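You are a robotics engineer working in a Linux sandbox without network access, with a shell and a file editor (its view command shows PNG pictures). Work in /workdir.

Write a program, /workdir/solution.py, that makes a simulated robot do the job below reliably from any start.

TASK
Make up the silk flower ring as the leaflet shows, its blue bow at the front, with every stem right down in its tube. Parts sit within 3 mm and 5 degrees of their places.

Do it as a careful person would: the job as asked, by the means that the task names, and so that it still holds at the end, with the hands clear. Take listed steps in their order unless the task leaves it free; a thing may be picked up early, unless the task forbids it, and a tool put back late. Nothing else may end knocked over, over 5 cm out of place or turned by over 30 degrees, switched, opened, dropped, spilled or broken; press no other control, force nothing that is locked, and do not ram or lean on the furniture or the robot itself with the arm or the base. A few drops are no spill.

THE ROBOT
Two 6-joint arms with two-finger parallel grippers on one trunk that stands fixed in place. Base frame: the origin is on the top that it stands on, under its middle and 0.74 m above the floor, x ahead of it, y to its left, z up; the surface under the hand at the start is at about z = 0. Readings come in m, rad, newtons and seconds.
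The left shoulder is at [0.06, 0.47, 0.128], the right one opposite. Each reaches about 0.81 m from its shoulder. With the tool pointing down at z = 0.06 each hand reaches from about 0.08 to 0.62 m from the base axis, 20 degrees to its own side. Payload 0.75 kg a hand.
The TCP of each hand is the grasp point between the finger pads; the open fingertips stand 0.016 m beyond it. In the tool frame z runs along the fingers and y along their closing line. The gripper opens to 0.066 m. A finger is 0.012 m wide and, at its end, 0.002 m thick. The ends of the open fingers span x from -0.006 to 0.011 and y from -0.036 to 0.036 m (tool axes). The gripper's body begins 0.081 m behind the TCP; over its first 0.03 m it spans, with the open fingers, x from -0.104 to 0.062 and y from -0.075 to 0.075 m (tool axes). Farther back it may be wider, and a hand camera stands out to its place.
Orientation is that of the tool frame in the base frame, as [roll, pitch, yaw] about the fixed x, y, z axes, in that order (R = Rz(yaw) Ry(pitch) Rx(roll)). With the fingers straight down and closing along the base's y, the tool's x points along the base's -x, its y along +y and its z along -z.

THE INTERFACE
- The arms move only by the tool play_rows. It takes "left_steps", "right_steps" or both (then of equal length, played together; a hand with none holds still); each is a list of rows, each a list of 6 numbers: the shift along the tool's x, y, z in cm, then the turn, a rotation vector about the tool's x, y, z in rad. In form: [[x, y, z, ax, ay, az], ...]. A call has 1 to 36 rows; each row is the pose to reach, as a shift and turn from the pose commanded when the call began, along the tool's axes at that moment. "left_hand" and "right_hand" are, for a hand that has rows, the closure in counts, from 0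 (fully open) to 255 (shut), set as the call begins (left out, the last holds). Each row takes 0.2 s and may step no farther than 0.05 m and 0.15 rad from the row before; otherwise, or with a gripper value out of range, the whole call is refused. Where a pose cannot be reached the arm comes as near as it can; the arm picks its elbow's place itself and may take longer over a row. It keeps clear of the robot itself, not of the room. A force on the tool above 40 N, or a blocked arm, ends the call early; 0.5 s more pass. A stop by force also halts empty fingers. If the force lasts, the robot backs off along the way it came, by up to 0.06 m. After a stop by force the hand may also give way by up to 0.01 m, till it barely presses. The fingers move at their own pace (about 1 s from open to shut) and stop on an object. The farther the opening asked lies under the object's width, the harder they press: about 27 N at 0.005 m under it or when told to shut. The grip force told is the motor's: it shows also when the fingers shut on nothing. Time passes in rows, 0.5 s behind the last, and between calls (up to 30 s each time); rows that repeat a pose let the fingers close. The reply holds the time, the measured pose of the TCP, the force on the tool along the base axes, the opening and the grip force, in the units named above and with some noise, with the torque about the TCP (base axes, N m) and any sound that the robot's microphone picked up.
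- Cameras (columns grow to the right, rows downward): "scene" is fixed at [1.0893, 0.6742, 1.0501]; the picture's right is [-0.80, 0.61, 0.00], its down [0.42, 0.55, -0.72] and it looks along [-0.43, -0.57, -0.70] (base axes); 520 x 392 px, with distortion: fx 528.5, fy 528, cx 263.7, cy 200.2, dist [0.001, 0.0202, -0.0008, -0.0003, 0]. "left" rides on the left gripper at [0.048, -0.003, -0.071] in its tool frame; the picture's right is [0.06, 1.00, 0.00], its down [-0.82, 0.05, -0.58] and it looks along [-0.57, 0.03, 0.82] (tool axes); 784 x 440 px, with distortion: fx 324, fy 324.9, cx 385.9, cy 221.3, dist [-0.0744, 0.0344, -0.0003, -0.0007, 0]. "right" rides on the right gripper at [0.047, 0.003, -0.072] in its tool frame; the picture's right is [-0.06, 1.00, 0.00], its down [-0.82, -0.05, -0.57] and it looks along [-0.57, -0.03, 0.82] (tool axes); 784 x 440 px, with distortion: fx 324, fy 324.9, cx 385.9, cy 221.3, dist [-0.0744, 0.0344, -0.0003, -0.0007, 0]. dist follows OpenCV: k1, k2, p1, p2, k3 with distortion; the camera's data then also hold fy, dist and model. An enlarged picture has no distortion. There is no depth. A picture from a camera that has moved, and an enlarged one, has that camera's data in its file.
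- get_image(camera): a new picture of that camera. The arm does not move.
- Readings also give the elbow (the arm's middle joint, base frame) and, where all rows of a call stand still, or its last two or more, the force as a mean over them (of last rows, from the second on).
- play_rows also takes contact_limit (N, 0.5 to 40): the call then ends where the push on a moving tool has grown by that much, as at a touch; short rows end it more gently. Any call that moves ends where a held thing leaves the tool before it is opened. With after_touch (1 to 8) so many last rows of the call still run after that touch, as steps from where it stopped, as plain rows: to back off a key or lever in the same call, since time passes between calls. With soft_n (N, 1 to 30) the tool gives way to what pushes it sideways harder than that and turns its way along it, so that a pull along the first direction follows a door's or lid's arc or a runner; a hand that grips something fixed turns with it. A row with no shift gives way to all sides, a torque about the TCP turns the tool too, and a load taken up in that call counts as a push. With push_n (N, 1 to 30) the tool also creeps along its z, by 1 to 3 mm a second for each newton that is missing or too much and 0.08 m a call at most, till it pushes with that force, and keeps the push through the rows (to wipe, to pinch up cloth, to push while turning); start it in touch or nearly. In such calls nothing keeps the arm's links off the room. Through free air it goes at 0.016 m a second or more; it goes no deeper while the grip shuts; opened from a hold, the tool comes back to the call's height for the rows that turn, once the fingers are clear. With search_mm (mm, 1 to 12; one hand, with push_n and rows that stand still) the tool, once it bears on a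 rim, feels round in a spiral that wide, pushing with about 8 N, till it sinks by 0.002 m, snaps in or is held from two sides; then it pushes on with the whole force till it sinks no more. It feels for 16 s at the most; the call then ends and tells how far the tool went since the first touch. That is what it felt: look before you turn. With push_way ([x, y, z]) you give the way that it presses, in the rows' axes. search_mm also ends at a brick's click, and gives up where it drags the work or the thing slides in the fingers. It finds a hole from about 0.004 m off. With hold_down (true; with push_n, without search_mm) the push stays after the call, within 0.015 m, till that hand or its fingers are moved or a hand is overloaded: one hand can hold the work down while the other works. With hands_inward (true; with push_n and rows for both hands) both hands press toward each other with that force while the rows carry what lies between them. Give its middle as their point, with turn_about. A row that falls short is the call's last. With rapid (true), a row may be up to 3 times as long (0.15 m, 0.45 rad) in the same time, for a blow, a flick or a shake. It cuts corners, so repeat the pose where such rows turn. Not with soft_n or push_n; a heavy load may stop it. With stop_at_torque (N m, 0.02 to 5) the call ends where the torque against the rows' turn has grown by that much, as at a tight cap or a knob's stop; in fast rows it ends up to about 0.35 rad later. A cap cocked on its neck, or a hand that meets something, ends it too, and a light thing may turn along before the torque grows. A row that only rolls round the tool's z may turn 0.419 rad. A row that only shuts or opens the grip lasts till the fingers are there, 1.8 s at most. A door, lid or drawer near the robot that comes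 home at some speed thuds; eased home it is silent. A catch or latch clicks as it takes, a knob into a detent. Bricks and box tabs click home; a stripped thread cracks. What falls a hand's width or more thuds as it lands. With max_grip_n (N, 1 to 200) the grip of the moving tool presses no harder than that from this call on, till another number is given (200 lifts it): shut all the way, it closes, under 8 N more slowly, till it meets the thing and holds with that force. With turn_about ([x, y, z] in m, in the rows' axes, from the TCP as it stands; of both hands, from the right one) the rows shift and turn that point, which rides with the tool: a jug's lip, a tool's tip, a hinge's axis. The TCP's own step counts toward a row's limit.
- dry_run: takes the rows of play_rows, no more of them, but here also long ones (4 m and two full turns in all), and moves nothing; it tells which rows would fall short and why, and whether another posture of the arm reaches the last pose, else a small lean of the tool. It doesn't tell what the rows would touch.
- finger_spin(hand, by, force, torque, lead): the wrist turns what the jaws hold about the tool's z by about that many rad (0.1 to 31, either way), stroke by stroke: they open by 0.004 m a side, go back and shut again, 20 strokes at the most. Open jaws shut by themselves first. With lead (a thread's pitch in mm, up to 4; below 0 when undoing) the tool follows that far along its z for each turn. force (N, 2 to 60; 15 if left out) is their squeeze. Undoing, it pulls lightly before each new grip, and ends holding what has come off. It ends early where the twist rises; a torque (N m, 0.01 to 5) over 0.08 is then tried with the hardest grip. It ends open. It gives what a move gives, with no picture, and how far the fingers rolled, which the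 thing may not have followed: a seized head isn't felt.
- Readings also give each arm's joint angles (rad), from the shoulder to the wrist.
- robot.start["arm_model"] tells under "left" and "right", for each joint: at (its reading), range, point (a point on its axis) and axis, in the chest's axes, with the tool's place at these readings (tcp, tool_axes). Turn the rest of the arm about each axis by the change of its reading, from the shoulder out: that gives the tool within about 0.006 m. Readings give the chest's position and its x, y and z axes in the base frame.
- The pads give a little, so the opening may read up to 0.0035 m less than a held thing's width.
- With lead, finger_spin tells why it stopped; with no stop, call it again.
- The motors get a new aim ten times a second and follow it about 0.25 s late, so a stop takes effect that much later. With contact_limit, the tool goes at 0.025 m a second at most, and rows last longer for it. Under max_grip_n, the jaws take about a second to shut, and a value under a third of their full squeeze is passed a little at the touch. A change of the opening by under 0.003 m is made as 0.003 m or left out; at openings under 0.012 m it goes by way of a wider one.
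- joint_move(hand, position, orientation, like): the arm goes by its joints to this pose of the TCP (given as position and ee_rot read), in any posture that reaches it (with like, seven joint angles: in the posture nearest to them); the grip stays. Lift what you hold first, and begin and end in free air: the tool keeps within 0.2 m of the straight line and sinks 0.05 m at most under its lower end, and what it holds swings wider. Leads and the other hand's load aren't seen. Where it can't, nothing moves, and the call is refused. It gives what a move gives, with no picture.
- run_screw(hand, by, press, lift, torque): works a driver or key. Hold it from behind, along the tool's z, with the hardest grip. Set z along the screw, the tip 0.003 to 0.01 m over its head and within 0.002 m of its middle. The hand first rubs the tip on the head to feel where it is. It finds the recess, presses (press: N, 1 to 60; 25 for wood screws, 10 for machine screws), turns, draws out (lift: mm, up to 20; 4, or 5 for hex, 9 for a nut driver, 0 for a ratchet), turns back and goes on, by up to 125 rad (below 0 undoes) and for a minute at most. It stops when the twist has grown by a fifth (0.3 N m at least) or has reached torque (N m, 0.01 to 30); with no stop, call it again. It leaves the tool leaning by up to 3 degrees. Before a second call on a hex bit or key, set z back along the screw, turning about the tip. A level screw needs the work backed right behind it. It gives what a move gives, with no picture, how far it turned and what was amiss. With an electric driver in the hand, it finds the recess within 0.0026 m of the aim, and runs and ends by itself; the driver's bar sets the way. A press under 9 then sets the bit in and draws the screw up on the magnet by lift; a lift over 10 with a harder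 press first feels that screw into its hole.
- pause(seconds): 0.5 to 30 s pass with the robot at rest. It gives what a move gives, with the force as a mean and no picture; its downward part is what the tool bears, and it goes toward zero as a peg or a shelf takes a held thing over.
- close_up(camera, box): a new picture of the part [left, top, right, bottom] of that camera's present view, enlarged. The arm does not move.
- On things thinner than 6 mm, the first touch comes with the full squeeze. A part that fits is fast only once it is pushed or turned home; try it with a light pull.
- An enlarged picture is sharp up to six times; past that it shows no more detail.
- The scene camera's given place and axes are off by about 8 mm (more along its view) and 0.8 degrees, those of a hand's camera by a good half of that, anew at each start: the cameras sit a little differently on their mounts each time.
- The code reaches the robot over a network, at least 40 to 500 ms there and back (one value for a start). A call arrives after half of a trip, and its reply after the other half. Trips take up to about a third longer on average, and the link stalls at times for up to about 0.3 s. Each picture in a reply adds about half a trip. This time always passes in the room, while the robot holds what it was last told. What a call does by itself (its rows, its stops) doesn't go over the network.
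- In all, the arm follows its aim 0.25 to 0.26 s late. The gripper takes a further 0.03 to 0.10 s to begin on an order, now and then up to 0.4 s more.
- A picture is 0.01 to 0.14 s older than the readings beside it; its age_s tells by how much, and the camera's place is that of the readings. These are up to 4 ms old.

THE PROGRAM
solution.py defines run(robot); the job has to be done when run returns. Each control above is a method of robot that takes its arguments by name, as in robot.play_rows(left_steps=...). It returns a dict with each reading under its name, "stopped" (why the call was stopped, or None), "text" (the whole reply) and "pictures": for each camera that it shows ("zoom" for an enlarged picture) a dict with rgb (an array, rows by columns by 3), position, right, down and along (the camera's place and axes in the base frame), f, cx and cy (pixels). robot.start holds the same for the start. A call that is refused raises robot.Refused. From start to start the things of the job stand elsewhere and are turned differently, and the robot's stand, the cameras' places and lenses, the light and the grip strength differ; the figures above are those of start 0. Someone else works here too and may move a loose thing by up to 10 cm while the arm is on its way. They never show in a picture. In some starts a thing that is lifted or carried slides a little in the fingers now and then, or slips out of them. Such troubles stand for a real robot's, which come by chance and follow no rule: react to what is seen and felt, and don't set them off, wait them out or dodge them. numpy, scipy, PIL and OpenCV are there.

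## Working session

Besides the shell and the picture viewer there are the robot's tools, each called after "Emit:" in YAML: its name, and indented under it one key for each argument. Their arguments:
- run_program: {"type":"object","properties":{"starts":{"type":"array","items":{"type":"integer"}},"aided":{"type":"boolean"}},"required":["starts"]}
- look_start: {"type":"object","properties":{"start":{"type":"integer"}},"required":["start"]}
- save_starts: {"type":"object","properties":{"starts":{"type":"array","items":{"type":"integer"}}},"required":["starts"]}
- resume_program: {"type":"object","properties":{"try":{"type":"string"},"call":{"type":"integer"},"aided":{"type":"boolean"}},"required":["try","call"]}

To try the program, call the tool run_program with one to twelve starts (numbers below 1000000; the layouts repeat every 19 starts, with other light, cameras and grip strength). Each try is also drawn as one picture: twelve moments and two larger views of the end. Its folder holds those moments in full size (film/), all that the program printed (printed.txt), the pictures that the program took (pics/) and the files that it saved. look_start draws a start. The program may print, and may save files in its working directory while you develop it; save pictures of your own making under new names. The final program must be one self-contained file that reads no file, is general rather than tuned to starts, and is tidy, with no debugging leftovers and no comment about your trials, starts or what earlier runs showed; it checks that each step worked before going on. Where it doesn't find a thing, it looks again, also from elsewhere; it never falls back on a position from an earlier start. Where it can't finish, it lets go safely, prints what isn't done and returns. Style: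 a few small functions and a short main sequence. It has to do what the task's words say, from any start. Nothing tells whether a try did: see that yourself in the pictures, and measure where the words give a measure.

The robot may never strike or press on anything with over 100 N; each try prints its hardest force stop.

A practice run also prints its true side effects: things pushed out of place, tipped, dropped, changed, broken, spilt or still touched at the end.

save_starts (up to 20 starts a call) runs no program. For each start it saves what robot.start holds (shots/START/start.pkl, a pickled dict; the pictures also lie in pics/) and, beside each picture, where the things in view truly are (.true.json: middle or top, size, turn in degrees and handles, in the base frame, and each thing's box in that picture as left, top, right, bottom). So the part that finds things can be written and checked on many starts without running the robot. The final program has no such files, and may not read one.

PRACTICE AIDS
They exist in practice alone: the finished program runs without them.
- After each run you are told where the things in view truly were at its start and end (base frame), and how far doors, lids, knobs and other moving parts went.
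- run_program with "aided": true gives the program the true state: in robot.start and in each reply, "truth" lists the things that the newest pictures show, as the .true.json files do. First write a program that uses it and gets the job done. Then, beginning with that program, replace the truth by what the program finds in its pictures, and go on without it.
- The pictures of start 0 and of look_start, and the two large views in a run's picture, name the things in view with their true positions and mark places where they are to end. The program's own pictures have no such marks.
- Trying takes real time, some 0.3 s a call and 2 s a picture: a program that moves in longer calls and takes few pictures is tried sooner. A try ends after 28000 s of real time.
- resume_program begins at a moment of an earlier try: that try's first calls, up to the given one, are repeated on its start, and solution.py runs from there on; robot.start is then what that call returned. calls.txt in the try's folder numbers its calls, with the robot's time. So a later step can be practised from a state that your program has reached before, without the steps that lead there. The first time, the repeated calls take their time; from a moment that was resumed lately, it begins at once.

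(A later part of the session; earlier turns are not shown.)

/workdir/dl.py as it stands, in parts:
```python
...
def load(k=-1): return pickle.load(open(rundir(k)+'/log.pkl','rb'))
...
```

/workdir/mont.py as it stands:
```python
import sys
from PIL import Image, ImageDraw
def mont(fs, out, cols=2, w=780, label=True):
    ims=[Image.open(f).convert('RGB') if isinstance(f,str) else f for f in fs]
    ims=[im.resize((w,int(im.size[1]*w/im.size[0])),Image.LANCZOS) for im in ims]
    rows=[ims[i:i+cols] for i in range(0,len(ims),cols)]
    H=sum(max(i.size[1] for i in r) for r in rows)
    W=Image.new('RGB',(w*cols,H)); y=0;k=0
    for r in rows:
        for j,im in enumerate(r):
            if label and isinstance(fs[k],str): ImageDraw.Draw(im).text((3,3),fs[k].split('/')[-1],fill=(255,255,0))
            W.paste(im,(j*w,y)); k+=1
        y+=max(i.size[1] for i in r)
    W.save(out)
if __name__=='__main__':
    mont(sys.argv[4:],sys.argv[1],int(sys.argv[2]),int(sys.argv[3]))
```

```bash
cd /workdir && cat src/e_parts.py src/f_plan.py
```

```text
# ---------------------------------------------------------------- the parts, and how they are seen

# Lengths run up from the part's foot. The mark is the coloured patch by which a part is found,
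# the shank is what goes into its place, and span is the stretch of the shank that can be seen.
Kind = namedtuple('Kind', 'name length radius hold colour mark mark_radius shank shank_colour span')
STEM = (0.003, 'green', (0.004, 0.052))
DAISY = Kind('daisy', 0.082, 0.0220, 0.076, 'gold', 0.079, 0.0058, *STEM)
ROSE = Kind('rose', 0.090, 0.0190, 0.078, 'pink', 0.079, 0.0166, *STEM)
ANEMONE = Kind('anemone', 0.085, 0.0210, 0.076, 'purple', 0.0753, 0.0184, *STEM)
BERRY = Kind('berry sprig', 0.092, 0.0175, 0.077, 'red', 0.076, 0.0170, *STEM)
EUCALYPTUS = Kind('eucalyptus sprig', 0.089, 0.0200, 0.077, 'teal', 0.077, 0.0176, *STEM)
CUP = Kind('candle cup', 0.029, 0.0262, 0.024, 'gold', 0.0145, 0.0285, 0.0262, 'gold', (0.003, 0.026))
CANDLE = Kind('candle', 0.0905, 0.0212, 0.080, 'gold', 0.100, 0.0055, 0.0212, 'cream', (0.004, 0.070))
KINDS = (DAISY, ROSE, ANEMONE, BERRY, EUCALYPTUS, CUP, CANDLE)
BOARD = 0.0095

# The leaflet, in the ring's frame: the tubes count from the bow, anticlockwise from above.
Place = namedtuple('Place', 'kind mouth axis depth')
PATTERN = [DAISY, ROSE, ANEMONE, ROSE] * 2 + [BERRY, EUCALYPTUS] * 4
PLACES = [Place(kind, mouth, axis, 0.030) for kind, mouth, axis in zip(PATTERN, MOUTHS, AXES)]
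PLACES += [Place(CUP, UP * SEAT_TOP, UP, 0.0064), Place(CANDLE, UP * 0.049, UP, 0.026)]
STEPS = ([16, 0, 7, 6, 4, 5, 1, 2, 3], [8, 9, 15, 14, 12, 10, 13, 11], [17])


class Part:
    def __init__(self, kind, pose):
        self.kind, self.pose, self.place = kind, pose, None

    @property
    def mark(self):
        return apply(self.pose, UP * self.kind.mark)


def marks(views, kind, ring):
    """Points where two or more views agree on a patch of this kind's colour and size, the surest first."""
    seen = np.reshape([np.r_[view.eye, p] for view in views for p in view.patches(kind.colour)], (-1, 7))
    guess = seen[:, :3] + seen[:, 3:6] * kind.mark_radius / seen[:, 6:]
    seen = seen[(np.abs(guess - [0.45, 0, 0.07]) < [0.4, 0.7, 0.15]).all(1)]
    if kind.colour == 'gold':
        brass = apply(ring, np.r_[BRASS, [UP * DECK]])
        seen = seen[np.linalg.norm(np.cross(seen[:, None, 3:6], brass - seen[:, None, :3]), axis=2).min(1) > 0.01]
    eyes, rays, near = seen[:, :3], seen[:, 3:6], seen[:, 6] / kind.mark_radius
    groups, used, found = [], np.zeros(len(seen), bool), []
    for pair in map(list, combinations(range(len(seen)), 2)):
        if abs(rays[pair[0]] @ rays[pair[1]]) < 0.97:
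            to = meeting(eyes[pair], rays[pair]) - eyes
            agree = (np.linalg.norm(np.cross(rays, to), axis=1) < 0.004) & (abs(dot(rays, to)[:, 0] * near - 1) < 0.25)
            groups += [agree] * int(agree[pair].all())
    for agree in sorted(groups, key=lambda g: -g.sum()):
        if (agree & ~used).sum() >= max(2, agree.sum() * 0.7):
            found.append(meeting(eyes[agree], rays[agree], near[agree]))
            used |= agree
    return found


def standing_parts(views, ring):
    """The parts that these views show upright on a rack or on the table."""
    parts = []
    for kind in KINDS:
        low, wanted = -0.004 if kind in (CUP, CANDLE) else BOARD - 0.005, sum(p.kind is kind for p in PLACES)
        for foot in (mark - UP * kind.mark for mark in marks(views, kind, ring)):
            apart = all(np.hypot(*(p.pose[:3, 3] - foot)[:2]) > 0.03 for p in parts)
            if wanted and apart and low < foot[2] < BOARD + 0.005 and np.hypot(*(foot - ring[:3, 3])[:2]) > 0.125:
                parts.append(Part(kind, frame(p=foot)))
                wanted -= 1
    return parts


def shank_points(view, kind, pose, reach):
    """Seek a part's shank near a pose; gives its heights, and points and normals of the planes it is seen in."""
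    foot, axis = pose[:3, 3], pose[:3, 2]
    side, cell = np.cross(axis, foot - view.eye), 2e-4
    half, side = kind.shank / np.sqrt(max(1 - kind.shank ** 2 / (side @ side), 0.5)), unit(side)
    s, t = np.linspace(*kind.span, 25), np.arange(-reach, reach, cell)
    grid = foot + s[:, None, None] * axis + t[:, None] * side
    at = lambda image, by: sample(image, view.project(grid + side * by))
    blur = max(1.5 / view.scale(foot), 5e-4)
    left, right = (np.linalg.norm(at(view.rgb, by + blur) - at(view.rgb, by - blur), axis=2) for by in (-half, half))
    inside = [at(view.mask(kind.shank_colour), half * k) for k in (-0.6, 0, 0.6)]
    fit = np.mean(inside, 0) * (left * right) ** 0.25 * view.shows(view.project(grid), 2)
    tops, slopes = np.arange(-0.4, 0.4, 0.01) * reach, np.arange(-1, 1, 0.008) * reach / 0.075
    lines = (tops[:, None, None] + slopes[:, None] * (kind.hold - s)).reshape(-1, len(s))
    lines = np.clip(np.round((lines + reach) / cell).astype(int), 5, len(t) - 6)
    rows = np.arange(len(s))
    near = lines[fit[rows, lines].sum(1).argmax()][:, None] + np.arange(-4, 5)
    w = np.take_along_axis(fit, near, 1)
    seen = w.max(1) > max(2.0, 0.5 * np.sort(w.max(1))[-6])
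    points = foot + s[:, None] * axis + ((w ** 8 * t[near]).sum(1) / (w ** 8 + 1e-9).sum(1))[:, None] * side
    return s[seen], points[seen], unit(np.cross(axis, points[seen] - view.eye))


def gauge(views, kind, pose):
    """Correct a held part's pose by its shank; also gives how many points of each view agree."""
    grip, slack = frame(p=UP * kind.hold), np.r_[0.003, 0.001, 1e-5, np.radians([4, 6, 1e-3])]
    if kind in (CUP, CANDLE):
        slack = slack * [1, 0.4, 1, 0.3, 0.4, 1]
    moved, now = lambda x: pose @ grip @ nudge(x) @ inverse(grip), pose
    for reach in (0.03, 0.006):
        seen = [shank_points(view, kind, now, reach) for view in views]
        off = lambda T, s, points, normals: dot(T[:3, 3] + s[:, None] * T[:3, 2] - points, normals)[:, 0]
        x = robust_fit(lambda x: off(moved(x), *joined(seen)) / (reach / 12), lambda x: x / slack, slack)
        now = moved(x)
    return now, [int((abs(off(now, *one)) < 7e-4).sum()) for one in seen]


# ---------------------------------------------------------------- choosing a grasp

PAD = np.array([0.0025, 0, 0.004])
Grasp = namedtuple('Grasp', 'cost arm part lean take put')


def held_pose(kind, lean):
    """A part's frame in the tool frame, when the tool leans from the part's axis by so many degrees."""
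    return inverse(frame(p=UP * kind.hold) @ leaning(UP, X, lean) @ frame(p=-PAD))


def hand_points(opening):
    """Points on the fingers, the camera, the gripper's body and the wrist, in the tool frame."""
    fingers = [(0.0025 + x * (0.006 + 0.28 * back), y * (opening / 2 + 0.002 + 0.41 * back), 0.016 - back)
               for x, y, back in product((-1, 0, 1), (-1, 1), (0, 0.01, 0.02, 0.04, 0.06, 0.08))]
    return np.array([*fingers, *product((0.04, 0.062), (-0.015, 0.015), (-0.066,)),
                     *product((-0.025, 0.02, 0.062), np.linspace(-0.075, 0.075, 7), (-0.081, -0.11)),
                     *product((-0.104, -0.065), (-0.025, 0, 0.025), (-0.081, -0.135)),
                     *product((-0.045, 0.045), (-0.03, 0.03), (-0.15, -0.2, -0.24))])


def clearance(points, cylinders):
    """The least distance from points to the leaflet and to cylinders (top, axis, radius) that reach far down."""
    tops, axes, radii = cylinders
    to = points[:, None] - tops
    above = dot(to, axes)
    beside = np.linalg.norm(to - above * axes, axis=2) - radii
    above = above[..., 0]
    gaps = np.hypot(np.maximum(above, 0), np.maximum(beside, 0)) + np.minimum(np.maximum(above, beside), 0)
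    x, y, z = points.T
    return min(gaps.min(), np.max([(x - 0.29 + 0.6 * z) * 0.86, np.abs(y + 0.055) - 0.24, z - 0.27], 0).min())


def obstacles(ring, parts):
    rows = [(UP * BOARD, UP, 2), (ring[:3, 3] + UP * DECK, UP, 0.125)]
    rows += [(apply(ring, mouth), ring[:3, :3] @ axis, TUBE_RADIUS) for mouth, axis in zip(MOUTHS, AXES)]
    rows += [(apply(p.pose, UP * p.kind.length), p.pose[:3, 2], p.kind.radius) for p in parts]
    rows += [(p.mark + UP * 0.014, UP, 0.005) for p in parts if p.kind is CANDLE]
    return [np.array(column) for column in zip(*rows)]


def best_spin(arm, pose, held, points, cylinders, spins):
    """Turn a part's frame about its axis so that the hand is clear and within reach; gives a cost and that frame."""
    best = (np.inf, None)
    for spin in spins:
        way = turn(UP * np.radians(spin)) @ ((pose[:3, 3] - arm.shoulder) * [1, 1, 0])
        part = standing(pose[:3, 3], pose[:3, 2], way)
        T = part @ inverse(held)
        (q, far), (_, far_above) = arm.posture(T), arm.posture(shifted(T, pose[:3, 2] * 0.035))
        cost = (max(far - 0.585, far_above - 0.589, (0.24 - far) / 8, 0) / 0.005) ** 2 + (spin / 50) ** 2 + (q[3] / 0.7) ** 2
        if cost < min(best[0], 15) and abs(q[3]) < 1.3 and -1.7 < q[4] < 2.1 and abs(q[5]) < 2.8:
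            gap = clearance(np.r_[apply(T, points), apply(T, points - Z * 0.03)], cylinders)
            cost += (max(0.015 - gap, 0) / 0.005) ** 2
            if gap > -0.002 and cost < best[0]:
                best = (cost, part)
    return best


def choose_grasp(arm, sources, target, ring, parts):
    """The easiest way for an arm to take one of these parts to a target pose, or None."""
    kind, best = sources[0].kind, None
    spins = [0, 15, -15, 30, -30, 45, -45, 60, -60, 80, -80, 100, -100]
    for part in sources:
        cylinders = obstacles(ring, [p for p in parts if p is not part])
        for lean in range(5, 66, 5):
            held, cost = held_pose(kind, lean), ((lean - 15) / 15) ** 2
            if best and cost > best.cost:
                continue
            putting, put = best_spin(arm, target, held, hand_points(2 * kind.radius + 0.008), cylinders, spins[:7])
            if put is not None:
                taking, take = best_spin(arm, part.pose, held, hand_points(2 * kind.radius + 0.02), cylinders, spins)
                if take is not None and (not best or cost + taking + putting < best.cost):
                    best = Grasp(cost + taking + putting, arm, part, lean, take, put)
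    return best
```

```bash
cd /workdir && cat src/g_cell.py src/h_job.py src/dev.py exp/e7.py dl.py; cat col1.py pl1.py
```

```text
# ---------------------------------------------------------------- the work place

# Eyes and targets from the ring's middle, for the left hand; the right hand's are mirrored.
RING_VIEWS = (((-0.13, 0.17, 0.28), (0, 0, 0)), ((-0.02, 0.19, 0.22), (0, 0, 0.03)),
              ((-0.15, 0.11, 0.22), (0, 0, 0.03)), ((-0.14, 0.19, 0.2), (0, 0, 0.11)),
              ((-0.14, 0.27, 0.28), (0, 0, 0.07)))
RACK_VIEWS = (((0, 0.44, 0.33), (0, 0.16, 0)), ((-0.13, 0.42, 0.33), (0.03, 0.16, 0)),
              ((-0.17, 0.29, 0.35), (0.08, 0.29, 0)))
CLEAR = 0.135


def raised(T, height, point=np.zeros(3)):
    return shifted(T, UP * max(height - apply(T, point)[2], 0))


class Cell:
    """What is known of the ring and the parts, and the looking that keeps it up to date."""

    def __init__(self, robot):
        self.robot, self.arms = robot, [Arm(robot, 'left'), Arm(robot, 'right')]
        self.ring, self.parts, self.scene = None, [], None

    def other(self, arm):
        return self.arms[arm is self.arms[0]]

    def target(self, index):
        place = PLACES[index]
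        return self.ring @ standing(place.mouth - place.axis * place.depth, place.axis)

    def station(self, arm, eye, target):
        arm.go([raised(arm.tool(), 0.19), arm.aimed(np.array(eye), np.array(target))], opening=JAWS)

    def park(self, arm):
        self.station(arm, (0.27, arm.sign * 0.40, 0.33), (0.47, arm.sign * 0.33, 0.05))

    def tour(self, arm, views):
        for eye, target in views:
            self.station(arm, *(self.ring[:3, 3] + np.array([eye, target]) * [1, arm.sign, 1]))
            yield arm.look()

    def set_up(self):
        for arm in self.arms:
            arm.anchor(0.02)
            self.park(arm)
        self.scene = View(self.robot.get_image(camera='scene')['pictures']['scene'])
        ring = find_ring(self.scene)
        close = enlarge(self.robot, 'scene', self.scene, apply(ring, np.r_[INNER * 0.135, MOUTHS * 1.1]))
        self.ring = find_ring(close, ring)
        register(close, self.ring, True)
        self.scene.pose, views = close.pose, []
        for arm in self.arms:
            rack = self.ring[:3, 3] + list(product((-0.14, 0.14), (0.16 * arm.sign, 0.42 * arm.sign), (0, 0.1)))
            views.append(enlarge(self.robot, 'scene', self.scene, rack))
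        for arm in self.arms:
            views += self.calibrate(arm)
        self.parts = standing_parts(views, self.ring)

    def calibrate(self, arm):
        given, mounts, sightings, views = arm.mount, [], [], []
        for view in self.tour(arm, RING_VIEWS + RACK_VIEWS):
            mount = measure_mount(arm, view) if len(mounts) < 4 else None
            if mount is not None:
                mounts.append(difference(given, frame(given[:3, :3], mount[:3, 3])))
            mount = given @ nudge(np.median(mounts or [np.zeros(6)], 0))
            view.pose = arm.tool() @ (arm.mount if sightings else mount)
            if len(views) < 7 and register(view, self.ring, True) > 120:
                sightings.append((arm.q, view))
                calibrate(arm, mount, self.ring, sightings)
            views.append(view)
        return views

    def watch(self, arm, points):
        """Station the idle hand so that it sees the last of these points and is out of the way of all."""
        y = arm.sign * (max(p[1] * arm.sign for p in points) + 0.34)
        self.station(arm, (self.ring[0, 3] - 0.14, y, 0.28), points[-1] + UP * 0.06)

    def side_view(self, arm, part):
        """The ring and a part, as the hand beside the working one sees them."""
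        ends = apply(part.pose, np.array(list(product((-0.03, 0.03), (-0.03, 0.03), (-0.01, part.kind.length)))))
        view = self.other(arm).look(np.r_[apply(self.ring, MOUTHS * [1.1, 1.1, 1]), apply(self.ring, PLAIN), ends])
        before = view.pose  # dev
        n = register(view, self.ring)
        note('   side', n, difference(self.ring, before @ inverse(view.pose) @ self.ring) * 1000)  # dev
        return view


# ---------------------------------------------------------------- the job

def take(cell, grasp):
    """Grip a part and lift it clear; gives its frame in the tool frame."""
    arm, part, kind = grasp.arm, grasp.part, grasp.part.kind
    held = held_pose(kind, grasp.lean)
    T = grasp.take @ inverse(held)
    before = T @ frame(p=-Z * 0.065)
    arm.go([raised(arm.tool(), 0.18), raised(before, 0.18), before], opening=min(2 * kind.radius + 0.02, JAWS))
    view = arm.look()
    keep('approach', id=view.id, kind=kind.name, pose=part.pose)  # dev
    to = part.mark - view.eye
    for *ray, size in view.patches(kind.colour):
        off = np.array(ray) * (ray @ to) - to
        if np.linalg.norm(off) < 0.008 and abs(size * np.linalg.norm(to) / kind.mark_radius - 1) < 0.25:
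            note('   approach', off * 1000, size * np.linalg.norm(to) / kind.mark_radius)  # dev
            part.pose, T = shifted(part.pose, off * 0.7), shifted(T, off * 0.7)
    arm.go([T], step=0.015)
    note('   at', difference(arm.tool(), T) * 1000)  # dev
    if np.abs(difference(arm.tool(), T)[:3]).max() > 0.0015:
        arm.go([T])
    arm.grip(0.0, 7, max_grip_n=10)
    note('   width', arm.width * 1000, difference(arm.tool(), T) * 1000)  # dev
    if abs(arm.width - 2 * kind.radius + 0.003) > 0.008:
        raise Trouble(f'the {kind.name} is not between the fingers')
    held = shifted(held, difference(arm.tool(), T)[:3] * [1, 0, 1])
    out = shifted(arm.tool(), part.pose[:3, 2] * 0.035)
    arm.go([out], held[:3, 3], held[:3, 2], step=0.012)
    return held


def bring(arm, held, poses, step=0.04, **options):
    return arm.go([pose @ inverse(held) for pose in poses], held[:3, 3], held[:3, 2], step, **options)


def measure(cell, arm, part, held, tag=''):
    part.pose = arm.tool() @ held
    views = [arm.look(), cell.side_view(arm, part)]
    keep('gauge', ids=[v.id for v in views], poses=[v.pose for v in views], kind=part.kind.name, pose=part.pose, tag=tag, tool=arm.tool())  # dev
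    pose, agree = gauge(views, part.kind, part.pose)
    note('   gauge', tag, agree, difference(part.pose, pose) * 1000, arm.width * 1000, arm.force)  # dev
    return inverse(arm.tool()) @ pose


def put(cell, grasp, held, index):
    arm, part, place = grasp.arm, grasp.part, PLACES[index]
    at = lambda height: grasp.put @ frame(p=Z * height)
    error = lambda pose: difference(pose, arm.tool() @ held)
    hover = at(place.depth + 0.012)
    bring(arm, held, [raised(arm.tool() @ held, CLEAR), raised(hover, CLEAR)])
    held = measure(cell, arm, part, held, 'high')
    bring(arm, held, [hover], 0.02)
    note('   hover', error(hover) * 1000)  # dev
    measure(cell, arm, part, held, 'low')  # dev
    bring(arm, held, [at(place.depth - min(0.01, place.depth / 2))], 0.005)
    note('   mid', error(at(0)) * 1000)  # dev
    measure(cell, arm, part, held, 'mid')  # dev
    bring(arm, held, [at(-0.003)], 0.005)
    note('   full', error(at(0)) * 1000, arm.force)  # dev
    measure(cell, arm, part, held, 'full')  # dev
    arm.grip(arm.width + 0.012)
    note('   open', error(at(0)) * 1000, arm.force)  # dev
    arm.go([arm.tool() @ frame(p=-Z * 0.05)], step=0.015)
    part.pose = grasp.put
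    v = cell.side_view(arm, part); keep('done', id=v.id, pose=v.pose, kind=part.kind.name, part=part.pose)  # dev


def fill(cell, index, arms=None):
    place, target = PLACES[index], cell.target(index)
    sources = [p for p in cell.parts if p.kind is place.kind and p.place is None]
    arms = [a for a in cell.arms if (target - cell.ring)[1, 3] * a.sign > -0.025]
    grasps = [choose_grasp(a, sources, target, cell.ring, cell.parts) for a in arms]
    grasp = min(filter(None, grasps), key=lambda g: g.cost)
    note('JOB', index, place.kind.name, grasp.arm.side, grasp.lean, grasp.cost, grasp.part.pose[:3, 3] * 1000)  # dev
    cell.watch(cell.other(grasp.arm), [grasp.part.mark, target[:3, 3]])
    put(cell, grasp, take(cell, grasp), index)
    grasp.part.place = index
    truth_note(cell, index)  # dev

# ---- development hooks
import pickle, time, zlib
LOG = []
class Spy:
    def __init__(s, robot):
        s._r = robot; s.start = robot.start; s.Refused = robot.Refused; s.n = 0; s.truth = robot.start.get('truth')
    def __getattr__(s, name):
        f = getattr(s._r, name)
        def g(**kw):
            r = f(**kw); s.n += 1
            if r.get('truth'): s.truth = r['truth']
            if r.get('stopped'): note('STOP', name, r['stopped'])
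            LOG.append(('call', s.n, name, kw, {k: v for k, v in r.items() if k != 'pictures'}))
            return r
        return g
_vi = View.__init__
def _init(self, data, pose=None):
    _vi(self, data, pose)
    self.id = len(LOG)
    LOG.append(('view', dict(data, rgb=cv2.imencode('.png', data['rgb'])[1]), self.pose.copy()))
View.__init__ = _init
NOTES = []
def note(*a):
    s = ' '.join(np.array2string(np.asarray(x), precision=2, suppress_small=True, max_line_width=300) if isinstance(x, (np.ndarray, float)) else str(x) for x in a)
    NOTES.append(s); open('notes.txt', 'a').write(f'[{len(LOG)}] ' + s + '\n')
def keep(_t, **kw): LOG.append((_t, kw))
def dump(): pickle.dump(LOG, open('log.pkl', 'wb'))
def truth_note(cell, index):
    T = cell.robot.truth
    if not T: return
    b = [t for t in T if 'base' in t['name']]
    if not b: return
    b = b[0]; yaw = np.radians(b['yaw'] - 90); R = frame(turn(UP * yaw), np.r_[b['centre'][:2], 0] - heading(yaw) * 0.0025)
    P = PLACES[index]; want = P.mouth - P.axis * (P.depth - P.kind.length / 2)
    t = min(T, key=lambda t: np.linalg.norm(apply(inverse(R), t['centre']) - want) + ('base' in t['name']))
    note('   TRUTH', t['name'], (apply(inverse(R), t['centre']) - want) * 1000, t['tilt'], t['foot_top_z'], b['centre'], b['yaw'])
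def run(robot):
    robot = Spy(robot)
    try:
        cell = Cell(robot); cell.set_up()
        note('parts', len(cell.parts))
        for i in [16, 0, 7, 6, 1, 2, 8, 9, 15, 14, 17]:
            fill(cell, i)
        for a in cell.arms: cell.park(a)
    finally:
        dump()
import glob, pickle, sys, os
import numpy as np, cv2
from PIL import Image
from mont import mont
np.set_printoptions(precision=2, suppress=True, linewidth=220)
exec(''.join(open(f).read() for f in sorted(glob.glob('/workdir/src/[a-z]_*.py'))))
def rundir(k):
    return sorted(glob.glob('/workdir/runs/*'))[k] if isinstance(k,int) else glob.glob(f'/workdir/runs/{k}*')[0]
def load(k=-1): return pickle.load(open(rundir(k)+'/log.pkl','rb'))
def rgb(e): return cv2.imdecode(e[1]['rgb'],1)
def view(e): return View(dict(e[1],rgb=rgb(e)),e[2])
def views(L): return [i for i,e in enumerate(L) if e[0]=='view']
def pil(e,text=None):
    im=rgb(e) if isinstance(e,tuple) else np.ascontiguousarray(e).astype(np.uint8)
    if text is not None: cv2.putText(im,str(text),(4,18),0,0.6,(255,255,0),2)
    return Image.fromarray(im)
def dots(im,u,col=(255,0,255),k=1,r=1):
    for a in np.reshape(u,(-1,2)):
        if np.abs(a).max()<5000: cv2.circle(im,(int(round(a[0]*k+(k-1)/2)),int(round(a[1]*k+(k-1)/2))),r,col,-1)
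def note(*a): pass
def keep(*a,**k): pass
from dl import *
def data(r):
    L=load(r); ring=[e for e in L if e[0]=='ring'][0][1]['ring']; cal={e[1]['side']:e[1] for e in L if e[0]=='cal'}
    vs=[]
    for e in L:
        if e[0]=='sight':
            v=view(L[e[1]['id']]); v.pose=e[1]['T']; v.cam=e[1]['side']; v.k=e[1]['k']; v.id=e[1]['id']; vs.append(v)
        if e[0]=='rack':
            v=view(L[e[1]['id']]); v.cam='scene'; v.k=e[1]['side']; v.id=e[1]['id']; vs.append(v)
        if e[0]=='ring':
            v=view(L[e[1]['id']]); v.pose=e[1]['pose']; v.cam='scene'; v.k='ring'; v.id=e[1]['id']; vs.append(v)
    T=[e for e in L if e[0]=='truth'][0][1]['things']; b=T[0]; yaw=np.radians(b['yaw']-90)
    W=ring@inverse(frame(turn(UP*yaw),np.r_[b['centre'][:2],0]-heading(yaw)*0.0025))
    things=[(t['name'].replace('silk ','').split()[0],apply(W,np.r_[t['centre'][:2],t['foot_top_z'][1]])) for t in T[1:]]
    return L,ring,vs,things
if __name__=='__main__':
    ax=[np.full((800,800,3),255,np.uint8) for _ in range(2)]; C={'rose':(255,0,255),'berry':(255,0,0),'anemone':(0,0,255),'eucalyptus':(0,200,200),'daisy':(200,200,0),'stem':(0,90,0),'wood':(120,70,30),'brass':(255,140,0),'leaf':(0,255,0)}
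    P=lambda x,y:np.c_[(x+1.2)*230,(1.5-y)*230]
    for r in sorted(glob.glob('runs/009*')):
        L,ring,vs,things=data(r[5:]); white={}
        for v in vs:
            if v.k in('ring',0):
                g=np.mgrid[-1:1:7j,-1:1:7j].reshape(2,-1).T*0.012
                c=np.median(sample(v.rgb,v.project(apply(ring,np.c_[g,0*g[:,0]+0.02]))[None])[0],0); white[v.cam]=c; print(v.cam,c.round(),c/c[1],end=' | ')
        for v in vs:
            S=[]
            if v.k in (7,'left','right'):
                for k,p in things:
                    if v.k==7 and (p[1]>0)!=(v.cam=='left'): continue
                    u=v.project(p-UP*(0.003 if k=='daisy' else 0.012)); R=v.scale(p)*(0.003 if k=='daisy' else 0.012)
                    if v.shows(u,10): S.append((k,sample(v.rgb,u+np.random.uniform(-1,1,(1,12,2))*R*.7)[0]))
                    u=v.project(p-UP*0.05)
                    if v.cam=='scene' and v.shows(u,10):
                        c=sample(v.rgb,u+np.c_[np.arange(-12,13),np.zeros(25)][None])[0]; S.append(('stem',c[[c.sum(1).argmin()]])); S.append(('wood',c[[c.sum(1).argmax()]]))
            if v.k in ('ring',1):
                S.append(('brass',sample(v.rgb,v.project(apply(ring,BRASS))[None])[0]))
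                c=sample(v.rgb,v.project(apply(ring,np.r_[heading(np.arange(40)*.157)*.095+UP*.02]))[None])[0]; S.append(('leaf',c[c[:,1]>c[:,0]*1.15]))
            for k,c in S:
                for a,w in zip(ax,(1,white[v.cam]/white[v.cam][1])):
                    d=(c+4)/w; dots(a,P(np.log(d[:,0]/d[:,1]),np.log(d[:,2]/d[:,1])),C[k])
    for a in ax:
        for t in np.arange(-2,2.1,.5):
            x,y=P(t,t)[0].astype(int); cv2.line(a,(x,0),(x,800),(150,150,150)); cv2.line(a,(0,y),(800,y),(150,150,150)); cv2.putText(a,str(t),(x,12),0,.45,0); cv2.putText(a,str(t),(0,y),0,.45,0)
    Image.fromarray(np.hstack(ax)).save('v/m.png')
from col1 import *
import time
class Fake:
    def __init__(s,k): s.start=pickle.load(open(f'shots/{k}/start.pkl','rb'))
for r in sorted(glob.glob('runs/009*')):
    L,ring,vs,things=data(r[5:]); t=time.time()
    parts=standing_parts(vs,ring); print(r,len(parts),round(time.time()-t,1),[(p.kind.name,(p.pose[:3,3]*1000).round()) for p in parts if p.kind in (CUP,CANDLE)], np.array([p.pose[2,3]*1000 for p in parts]).round())
    arms=[Arm(Fake(0),s) for s in ('left','right')]
    for a in arms:
        c=[e[1] for e in L if e[0]=='cal' and e[1]['side']==a.side][0]; a.fix=c['fix']
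    for i in sum(STEPS,[]):
        P=PLACES[i]; target=ring@standing(P.mouth-P.axis*P.depth,P.axis); t=time.time()
        G=[]
        for a in arms:
            src=[p for p in parts if p.kind is P.kind and p.place is None and p.pose[1,3]*a.sign>-0.05]
            if src and P.mouth[1]*a.sign>-0.02: G.append(choose_grasp(a,src,target,ring,parts))
        G=[g for g in G if g]
        if not G: print('  ',i,P.kind.name,'NONE'); continue
        g=min(G,key=lambda g:g.cost); H=inverse(held_pose(P.kind,g.lean)); cyl=obstacles(ring,[p for p in parts if p is not g.part]); out=[]
        for F,o in ((g.take,.02),(g.put,.008)):
            T=F@H; q,far=g.arm.posture(T); out+=[round(far*1000),round(clearance(apply(T,hand_points(2*P.kind.radius+o)),cyl)*1000),round(angle(T[:3,2],-UP)),q[3:].round(1)]
        if r[-1] in '058' and (g.cost>2 or r[-1]=='0'): print('  ',i,P.kind.name[:5],g.arm.side[0],round(g.cost,1),'lean',g.lean,g.part.pose[:2,3],*out,round(time.time()-t,1))
        g.part.pose=target; g.part.place=i
```

```bash
cd /workdir && ls runs | tail -20 && ls runs/011_start0 && cat runs/011_start0/notes.txt | head -120
```

```text
002_start1
003_start2
004_start2
004_start6
005_start2
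006_start2
007_start3
008_start13
008_start3
008_start9
009_start0
009_start1
009_start4
009_start5
009_start7
009_start8
010_start0
010_start8
011_start0
011_start8
calls.txt
film
film.png
log.pkl
notes.txt
pics
printed.txt
solution.py
[35] fit [-15.02  -2.03 -12.39  92.85 -46.55 -40.09   0.57   0.43 -19.32 -11.72  -1.55   5.44   2.88  -0.    -0.52  -0.53   0.4   -3.74   0.06  -0.12]
[59] fit [  8.87 -16.47  -7.25  12.42  -2.27 -50.03   0.01   1.33   3.6   -8.05  -1.09   1.65  18.85   0.    -0.54  -0.     0.86   7.62   2.8   -0.15]
[62] parts 18
[62] JOB 16 candle cup right 10 5.72 [ 577.81 -272.76    9.52]
[67]    approach [ 0.79 -1.64  0.86] 1.02
[68]    at [-0.85 -0.56 -0.25 -1.55 -4.62  0.74]
[69]    width 53. [-0.9  -0.11 -1.92 -2.89 -5.03  0.94]
[75]    side 272 [-0.04  0.97 -0.12  4.1  -0.71 -1.03]
[76]    gauge high [19, 20] [ -0.3   -0.32   0.01 -10.95  21.12   0.  ] 53. [-10.   -9.1  -5.2]
[77]    hover [-3.2  -0.32 -3.62  0.38 11.68 -2.71]
[81]    side 219 [ 0.03  1.01 -0.42  4.2  -0.61 -1.59]
[82]    gauge low [17, 14] [-0.87 -0.3   0.01 -9.22 26.73  0.  ] 53. [-5.1 -5.5 -0.9]
[83]    mid [ 0.02 -0.76  3.87 -2.15 -2.65  0.58]
[87]    side 212 [ 0.08  0.98 -0.72  5.29 -1.04 -1.12]
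[88]    gauge mid [18, 16] [ -0.18  -0.35   0.01 -11.9  -16.91  -0.  ] 53. [-0.9 -1.2  0.7]
[89]    full [ 2.03 -0.55  1.12 -1.11 -9.85  3.8 ] [-6.8 -6.1  3.4]
[93]    side 210 [ 0.03  1.03 -1.02  5.64 -0.57 -1.16]
[94]    gauge full [19, 15] [-0.57  0.04  0.    1.69  5.09 -0.  ] 53. [-6.8 -6.1  3.4]
[95]    open [ 1.37 -0.49 -2.15 -0.94 -3.51 -4.22] [-3.8 -4.9  1.1]
[98]    side 217 [-0.03  1.   -1.34  5.64 -0.08 -1.63]
[99]    TRUTH berry sprig [  -4.58 -202.88   20.5 ] 3 [0.008, 0.102] [0.487, -0.066, 0.027] 92.
[99] JOB 0 daisy right 25 0.95 [ 399.85 -267.07    7.91]
[104]    approach [0.65 0.04 0.46] 1.03
[105]    at [ 0.22 -0.78  0.91  1.87  3.91  3.81]
[106]    width 42.5 [-0.58 -1.34 -0.31  0.88 -1.75  0.84]
[112]    side 233 [-1.12  0.28 -1.02  1.89  2.71 -1.75]
[113]    gauge high [18, 25] [  2.68   2.9    0.22  40.99 -64.81   0.  ] 42.2 [5.7 4.1 1. ]
[114]    hover [  0.33  -0.85  -2.75  -2.06 -14.45  30.4 ]
[118]    side 217 [-1.19  0.55 -1.3   2.67  3.72 -1.53]
[119]    gauge low [19, 22] [ 0.07  0.06  0.    4.59  5.6  -0.  ] 42.2 [-8.3 -6.8 -2.5]
[120]    mid [-0.69 -0.39 17.34 -1.6   4.34  6.53]
[124]    side 222 [-1.24  0.62 -1.61  2.56  3.93 -1.53]
[125]    gauge mid [15, 18] [ 0.79  0.16  0.    4.23 -8.39  0.  ] 42.2 [-2.8 -2.   1.3]
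[126]    full [ 0.89  0.69  1.15  1.31 -5.6  -0.82] [14.6 12.2  0.3]
[130]    side 215 [-1.26  0.63 -1.99  2.76  4.96 -1.76]
[131]    gauge full [13, 14] [-0.76 -0.54  0.   -1.56  6.9   0.  ] 42.2 [14.6 12.2  0.3]
[132]    open [ 0.75  0.27  2.26  1.14 -6.54 -1.35] [ 5.4  4.5 -1.7]
[135]    side 216 [-1.31  0.64 -2.45  3.23  5.93 -1.58]
[136]    TRUTH silk daisy pick [-0.24  0.56 -0.  ] 3 [0.019, 0.103] [0.487, -0.066, 0.027] 92.
[136] JOB 7 rose right 15 0. [ 475.87 -425.34    8.37]
[141]    approach [-0.07 -1.04 -0.09] 1.07
[142]    at [ 0.18  0.33  0.89 -0.16  6.22 -3.13]
[143]    width 37.1 [-0.53  0.31 -0.71 -2.97  2.25  1.22]
[149]    side 241 [-1.33  3.05 -0.79  3.87  1.2   0.88]
[150]    gauge high [19, 25] [  6.44   1.39   0.29  19.38 -83.96   0.  ] 37.1 [2.8 2.3 3.9]
[151]    hover [ 0.29 -0.8  -9.91 -2.18 11.64 -2.35]
[155]    side 237 [-1.27  3.46 -0.66  4.12  1.01  1.29]
[156]    gauge low [19, 25] [ 0.55 -0.14  0.   -2.44 -4.95 -0.  ] 37.1 [-3.4 -2.5 -3.8]
[157]    mid [-0.38  0.55 21.59  3.97 -2.52 -0.39]
[161]    side 234 [-1.26  3.61 -0.57  4.02  0.36  1.3 ]
[162]    gauge mid [20, 23] [ 0.12  0.05  0.    3.7   0.01 -0.  ] 37.1 [-0.4  0.2 -3.6]
[163]    full [ 0.7  -0.03  0.07  0.12 -4.48 -0.46] [10.   6.4  0.3]
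[167]    side 236 [-1.18  3.62 -0.54  3.74  0.33  1.42]
[168]    gauge full [15, 10] [  0.52  14.32   0.96 156.67   2.53  -0.  ] 37.1 [10.   6.4  0.3]
[169]    open [ 0.62  0.6   0.71  2.15 -5.33 -0.43] [8.7 6.8 0.3]
[172]    side 240 [-1.13  3.79 -0.27  3.6   0.07  1.53]
[173]    TRUTH silk rose pick [ 1.25 -0.31  0.  ] 2 [0.019, 0.111] [0.487, -0.066, 0.027] 92.
[173] JOB 6 anemone right 15 0.11 [ 573.9  -348.24    9.67]
[178]    approach [-0.97 -0.13 -0.58] 1.04
[179]    at [-1.08 -1.72  0.55 -0.94 -4.84  2.74]
[181]    width 41.1 [-0.33  0.48  0.57  3.52  2.01  2.57]
[187]    side 227 [-0.15  2.3   1.01  3.23 -3.83  1.32]
[188]    gauge high [17, 11] [  2.94  -3.25   0.17 -50.87 -44.55  -0.  ] 41.1 [-6.5 -6.6 -4. ]
[189]    hover [-0.68  0.03 -0.93 -0.26  0.08  2.24]
[193]    side 223 [-0.04  2.34  1.16  3.79 -3.41  1.47]
[194]    gauge low [19, 25] [-2.83  0.76  0.01 12.38 12.66 -0.  ] 41.1 [1.2 1.7 2.8]
[195]    mid [ 0.76 -0.84 20.84 -2.73  2.06  1.47]
[199]    side 217 [ 0.05  2.37  1.42  2.46 -3.93  1.71]
[200]    gauge mid [18, 23] [-1.29  0.78  0.01 10.89 -9.25  0.  ] 41.1 [0.6 0.2 3.4]
[201]    full [  3.22  -0.54   0.44   0.02 -10.79  -2.24] [ 3.5  2.1 10.4]
[205]    side 219 [ 0.18  2.43  1.62  2.39 -5.36  1.8 ]
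[206]    gauge full [7, 16] [  -6.67  -14.56    1.36 -175.18   71.41    0.  ] 41.1 [ 3.5  2.1 10.4]
[207]    open [ 1.97 -0.33 -2.88  0.15 -3.78 -1.96] [ 1.  -0.1  1.4]
[210]    side 219 [ 0.23  2.53  2.02  1.84 -5.1   1.8 ]
[211]    TRUTH silk anemone pick [ 0.95 -0.19  0.5 ] 1 [0.019, 0.106] [0.487, -0.066, 0.027] 92.
[211] JOB 1 rose left 35 4.08 [466.21 235.28  10.19]
[216]    approach [-0.58  0.61 -1.03] 1.01
[217]    at [ 0.99 -1.16 -0.17  2.42 -1.3  -2.39]
[218]    width 37.4 [ 2.96 -1.64 -0.8   5.8   6.44 -1.83]
[224]    side 226 [ 2.04  0.05  0.24 -1.26 -0.89  1.01]
[225]    gauge high [23, 25] [  4.32  -1.98   0.11 -26.48 -46.21  -0.  ] 37.4 [0.2 0.1 3. ]
[226]    hover [-3.66 -0.9  -8.73 -2.74  7.27 -7.  ]
[230]    side 223 [ 1.93  0.13  0.07 -2.11  0.5   1.34]
[231]    gauge low [25, 25] [ 0.81  0.15  0.    2.6  -5.96  0.  ] 37.4 [-8.1  7.7 -1.2]
[232]    mid [-1.53  0.49 21.75  0.74  0.51  3.62]
[236]    side 230 [ 2.    0.1  -0.14 -2.07  0.22  1.19]
[237]    gauge mid [25, 23] [  2.3    0.42   0.01   7.8  -11.7    0.  ] 37.4 [ 6.1 -5.8 -0.4]
[238]    full [-0.94 -1.08 -0.92 -4.42 -2.33 -1.16] [ 13.9 -11.3   3.7]
[242]    side 226 [ 1.96  0.21 -0.45 -1.9   0.79  1.25]
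[243]    gauge full [15, 12] [ 0.64  0.82  0.01 12.53 -1.38  0.  ] 37.4 [ 13.9 -11.3   3.7]
[244]    open [-1.9  -1.13  0.47 -5.98 -0.27  1.45] [-2.2  2.6 -2.5]
[247]    side 224 [ 1.88  0.12 -0.75 -2.82  1.53  1.51]
[248]    TRUTH silk rose pick [ 0.81 -1.18  0.  ] 1 [0.02, 0.111] [0.487, -0.066, 0.027] 92.
[248] JOB 2 anemone left 25 0.45 [464.53 307.34   9.83]
[253]    approach [ 0.71 -0.13  0.67] 1.
[254]    at [-1.57 -0.29 -0.19 -4.51 -8.65  0.06]
[256]    width 40.8 [-1.21  0.41 -0.98 -1.91 -0.49 -2.75]
[262]    side 225 [-1.28 -1.5  -1.27 -1.7   5.44 -1.45]
[263]    gauge high [23, 20] [  5.19   3.46   0.24  48.3  -63.05   0.  ] 40.8 [ 3.  -1.4  2.8]
[264]    hover [ 0.03 -1.31 -2.14  1.1   3.31  1.11]
[268]    side 219 [-1.19 -1.42 -1.2  -0.95  4.32 -1.45]
[269]    gauge low [23, 24] [  0.15   0.22   0.01   5.29 -10.67   0.  ] 40.8 [ 1.5 -0.9  3.7]
[270]    mid [-1.01 -0.45 17.8   0.27  4.98  1.25]
[274]    side 222 [-1.26 -1.49 -1.12 -0.02  4.75 -1.47]
[275]    gauge mid [17, 19] [  1.21   0.06   0.03   1.81 -26.     0.  ] 40.8 [ 11.3 -10.5   1.5]
[276]    full [-0.1  -0.93  0.09 -2.29 -0.38 -1.65] [11.3 -9.6  1.6]
[280]    side 216 [-1.24 -1.57 -1.05 -0.18  4.93 -1.56]
[281]    gauge full [10, 16] [  1.36   0.33   0.02  17.21 -18.59   0.  ] 40.8 [11.3 -9.6  1.6]
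[282]    open [ 0.6  -0.88  0.08 -4.   -4.7  -1.88] [ 10.1 -10.3   1.8]
[285]    side 222 [-1.23 -1.58 -0.93  0.13  4.96 -1.69]
[286]    TRUTH silk anemone pick [-0.95  0.36  0.5 ] 3 [0.019, 0.106] [0.487, -0.066, 0.027] 92.
[286] JOB 8 berry sprig left 60 16.94 [560.29 312.84  12.72]
[292]    at [ 44.69   2.68  31.19  10.75 -30.35  -7.31]
[294]    width 0. [ 45.69   2.25  31.03  14.98 -29.11  -5.22]
```

View /workdir/start0/pics/000_scene.png

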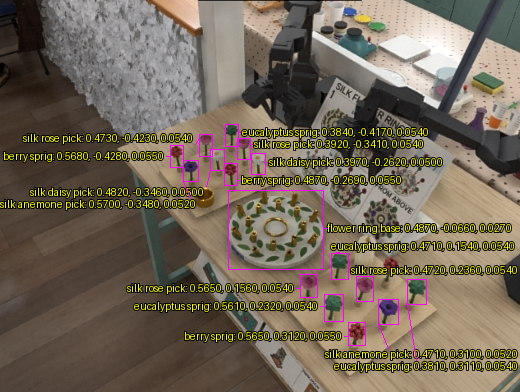

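```bash
cd /workdir && cat > t1.py <<'E'
from dl import *
L=load('011_start0')
for i,e in enumerate(L[60:180],60):
    if e[0]=='call':
        r=e[4]
        if 'left_position' in r:
            print(i,e[2],[k for k in e[3] if 'steps' in k], len(e[3].get('left_steps',e[3].get('right_steps',[]))),'t',r['t'],np.array(r['left_position'])*1000,np.array(r['left_ee_rot'])*1000,np.array(r['right_position'])*1000)
        else: print(i,e[2],list(r.keys()))
    if e[0]=='view': print(i,'view',np.array(e[1]['position'])*1000, e[1].get('age_s'))
E
python t1.py | head -120
```

```text
60 get_image ['stopped', 'text', 'taken', 'truth']
61 view [ 303.6 -349.9  362.3] 0.025
62 play_rows ['left_steps'] 14 t 81.9 [376.9 213.3 237.8] [-3046.   485.  1974.] [ 352.7 -357.1  293.2]
63 play_rows ['right_steps'] 12 t 85.4 [376.7 213.6 237.7] [-3045.   485.  1976.] [ 567.6 -265.1  100.5]
64 get_image ['stopped', 'text', 'taken', 'truth']
65 view [ 525.2 -222.   161.1] 0.022
67 play_rows ['right_steps'] 7 t 88.7 [376.5 213.8 237.8] [-3045.   485.  1976.] [ 577.5 -273.5   39.9]
68 play_rows ['right_steps'] 7 t 92.1 [376.4 213.7 238.3] [-3045.   485.  1976.] [ 577.4 -274.1   38.3]
69 play_rows ['right_steps'] 5 t 94.1 [376.3 213.7 238.5] [-3045.   485.  1976.] [ 576.8 -273.2   73.7]
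70 play_rows ['right_steps'] 17 t 99.8 [376.2 213.9 238.8] [-3045.   487.  1976.] [484.7 -64.  158.2]
71 get_image ['stopped', 'text', 'taken', 'truth']
72 view [437.  -98.4 219.2] 0.051
73 close_up ['stopped', 'text', '2.63 times; it has an f, cx and cy of its own', 'truth']
74 view [350.5 284.9 280.3] 0.039
76 play_rows ['right_steps'] 7 t 104.6 [376.1 214.1 239.1] [-3045.   487.  1976.] [483.5 -69.   59.7]
77 get_image ['stopped', 'text', 'taken', 'truth']
78 view [ 435.5 -104.6  121.2] 0.032
79 close_up ['stopped', 'text', '3.82 times; it has an f, cx and cy of its own', 'truth']
80 view [350.4 285.  280.5] 0.014
82 play_rows ['right_steps'] 5 t 108.3 [376.  214.1 239.3] [-3045.   487.  1976.] [486.  -67.4  48.8]
83 get_image ['stopped', 'text', 'taken', 'truth']
84 view [ 437.5 -104.   109.5] 0.026
85 close_up ['stopped', 'text', '3.82 times; it has an f, cx and cy of its own', 'truth']
86 view [350.3 285.1 280.7] 0.031
88 play_rows ['right_steps'] 4 t 112.6 [376.  214.2 239.5] [-3046.   489.  1976.] [487.1 -66.2  46.1]
89 get_image ['stopped', 'text', 'taken', 'truth']
90 view [ 438.5 -103.   106.5] 0.039
91 close_up ['stopped', 'text', '3.82 times; it has an f, cx and cy of its own', 'truth']
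92 view [349.9 285.4 280.8] 0.02
94 play_rows ['right_steps'] 4 t 116.3 [376.1 214.2 239.4] [-3046.   489.  1976.] [486.9 -66.3  42.8]
95 play_rows ['right_steps'] 6 t 118.6 [376.1 214.3 239.5] [-3046.   489.  1976.] [481.  -71.5  93.6]
96 close_up ['stopped', 'text', '3.82 times; it has an f, cx and cy of its own', 'truth']
97 view [349.9 285.4 280.9] 0.031
99 play_rows ['left_steps'] 5 t 121.8 [389.3 222.4 237.5] [-3037.   496.  2154.] [481.2 -71.   95.4]
100 play_rows ['right_steps'] 12 t 125.2 [389.3 222.9 237.6] [-3040.   496.  2154.] [ 378.8 -283.7  148.5]
101 get_image ['stopped', 'text', 'taken', 'truth']
102 view [ 323.1 -331.2  193.3] 0.047
104 play_rows ['right_steps'] 7 t 128.6 [389.3 222.7 238.1] [-3040.   496.  2154.] [ 397.  -264.    89.7]
105 play_rows ['right_steps'] 7 t 132.8 [389.1 222.8 238.5] [-3042.   495.  2152.] [ 396.8 -263.7   88. ]
106 play_rows ['right_steps'] 5 t 134.9 [389.2 223.  238.8] [-3042.   497.  2152.] [ 397.1 -263.9  122.3]
107 play_rows ['right_steps'] 12 t 139.0 [389.  223.  239.1] [-3042.   497.  2152.] [554.3 -68.8 224.3]
108 get_image ['stopped', 'text', 'taken', 'truth']
109 view [ 496.4 -119.7  261.6] 0.033
110 close_up ['stopped', 'text', '1.84 times; it has an f, cx and cy of its own', 'truth']
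111 view [350.9 289.  279.9] 0.014
113 play_rows ['right_steps'] 7 t 144.3 [388.9 222.9 239.4] [-3044.   497.  2152.] [558.6 -62.9 138.1]
114 get_image ['stopped', 'text', 'taken', 'truth']
115 view [ 499.1 -101.7  181.6] 0.047
116 close_up ['stopped', 'text', '2.62 times; it has an f, cx and cy of its own', 'truth']
117 view [350.7 289.1 280.2] 0.025
119 play_rows ['right_steps'] 6 t 148.3 [388.8 223.  239.7] [-3044.   499.  2152.] [559.  -62.3 116.3]
120 get_image ['stopped', 'text', 'taken', 'truth']
121 view [499.1 -99.4 165.6] 0.033
122 close_up ['stopped', 'text', '2.89 times; it has an f, cx and cy of its own', 'truth']
123 view [350.6 289.1 280.4] 0.035
125 play_rows ['right_steps'] 7 t 152.4 [388.7 223.  239.9] [-3044.   499.  2152.] [559.1 -61.5 100. ]
126 get_image ['stopped', 'text', 'taken', 'truth']
127 view [499.  -99.2 148.6] 0.049
128 close_up ['stopped', 'text', '3.12 times; it has an f, cx and cy of its own', 'truth']
129 view [350.6 289.  280.5] 0.031
131 play_rows ['right_steps'] 4 t 156.2 [388.5 223.2 240.2] [-3044.   499.  2152.] [559.2 -62.  101.2]
132 play_rows ['right_steps'] 6 t 158.5 [388.5 223.2 240.3] [-3046.   501.  2150.] [543.4 -71.  150.1]
133 close_up ['stopped', 'text', '3.14 times; it has an f, cx and cy of its own', 'truth']
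134 view [350.4 289.  280.8] 0.045
136 play_rows ['left_steps'] 5 t 161.6 [385.  169.8 237.9] [-3042.   480.  2110.] [543.3 -71.3 150.8]
137 play_rows ['right_steps'] 14 t 165.5 [385.4 169.5 238.7] [-3042.   482.  2108.] [ 456.1 -426.4  156.8]
138 get_image ['stopped', 'text', 'taken', 'truth']
139 view [ 391.2 -426.7  212.2] 0.043
141 play_rows ['right_steps'] 7 t 168.7 [385.7 169.2 239. ] [-3042.   484.  2108.] [ 472.2 -424.    93.4]
142 play_rows ['right_steps'] 7 t 172.6 [385.8 169.  239.2] [-3042.   484.  2108.] [ 472.  -424.1   91.7]
143 play_rows ['right_steps'] 5 t 174.6 [386.  168.6 239.1] [-3042.   484.  2108.] [ 470.5 -424.2  124.5]
144 play_rows ['right_steps'] 13 t 178.4 [386.2 168.4 239.3] [-3042.   484.  2108.] [ 536.  -116.8  214. ]
145 get_image ['stopped', 'text', 'taken', 'truth']
146 view [ 478.8 -150.1  268.4] 0.041
147 close_up ['stopped', 'text', '1.66 times; it has an f, cx and cy of its own', 'truth']
148 view [351.5 235.4 281.1] 0.015
150 play_rows ['right_steps'] 6 t 183.6 [386.3 168.1 239.3] [-3042.   484.  2108.] [ 539.9 -114.8  133.3]
151 get_image ['stopped', 'text', 'taken', 'truth']
152 view [ 487.4 -142.2  195.7] 0.035
153 close_up ['stopped', 'text', '2.22 times; it has an f, cx and cy of its own', 'truth']
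154 view [351.7 235.2 281.1] 0.017
156 play_rows ['right_steps'] 5 t 187.9 [386.3 168.2 239.4] [-3042.   484.  2108.] [ 538.  -115.3  122.8]
157 get_image ['stopped', 'text', 'taken', 'truth']
158 view [ 485.3 -144.   184.5] 0.031
159 close_up ['stopped', 'text', '2.32 times; it has an f, cx and cy of its own', 'truth']
160 view [351.8 235.  281. ] 0.026
162 play_rows ['right_steps'] 7 t 192.6 [386.4 168.1 239.3] [-3042.   484.  2108.] [ 539.  -115.3  101.3]
163 get_image ['stopped', 'text', 'taken', 'truth']
164 view [ 486.  -143.6  162.6] 0.046
165 close_up ['stopped', 'text', '2.52 times; it has an f, cx and cy of its own', 'truth']
166 view [351.8 234.9 281. ] 0.041
168 play_rows ['right_steps'] 4 t 196.4 [386.4 168.  239.2] [-3042.   484.  2108.] [ 538.7 -114.9  101.9]
169 play_rows ['right_steps'] 6 t 198.6 [386.4 167.9 239.2] [-3042.   484.  2108.] [ 531.8 -118.3  152.2]
170 close_up ['stopped', 'text', '2.52 times; it has an f, cx and cy of its own', 'truth']
171 view [351.8 235.  280.8] 0.045
173 play_rows ['left_steps'] 5 t 201.6 [376.8 142.5 237.7] [-3039.   470.  1979.] [ 531.7 -118.1  153.9]
174 play_rows ['right_steps'] 10 t 204.6 [376.9 142.2 237.9] [-3038.   471.  1979.] [ 556.3 -347.3  154.1]
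175 get_image ['stopped', 'text', 'taken', 'truth']
176 view [ 491.5 -338.7  209.8] 0.025
178 play_rows ['right_steps'] 7 t 207.8 [377.1 142.  238.1] [-3038.   471.  1979.] [ 570.  -345.6   91.8]
179 play_rows ['right_steps'] 3 t 209.5 [377.2 141.8 238. ] [-3038.   471.  1979.] [ 570.5 -346.5   91.2]
```

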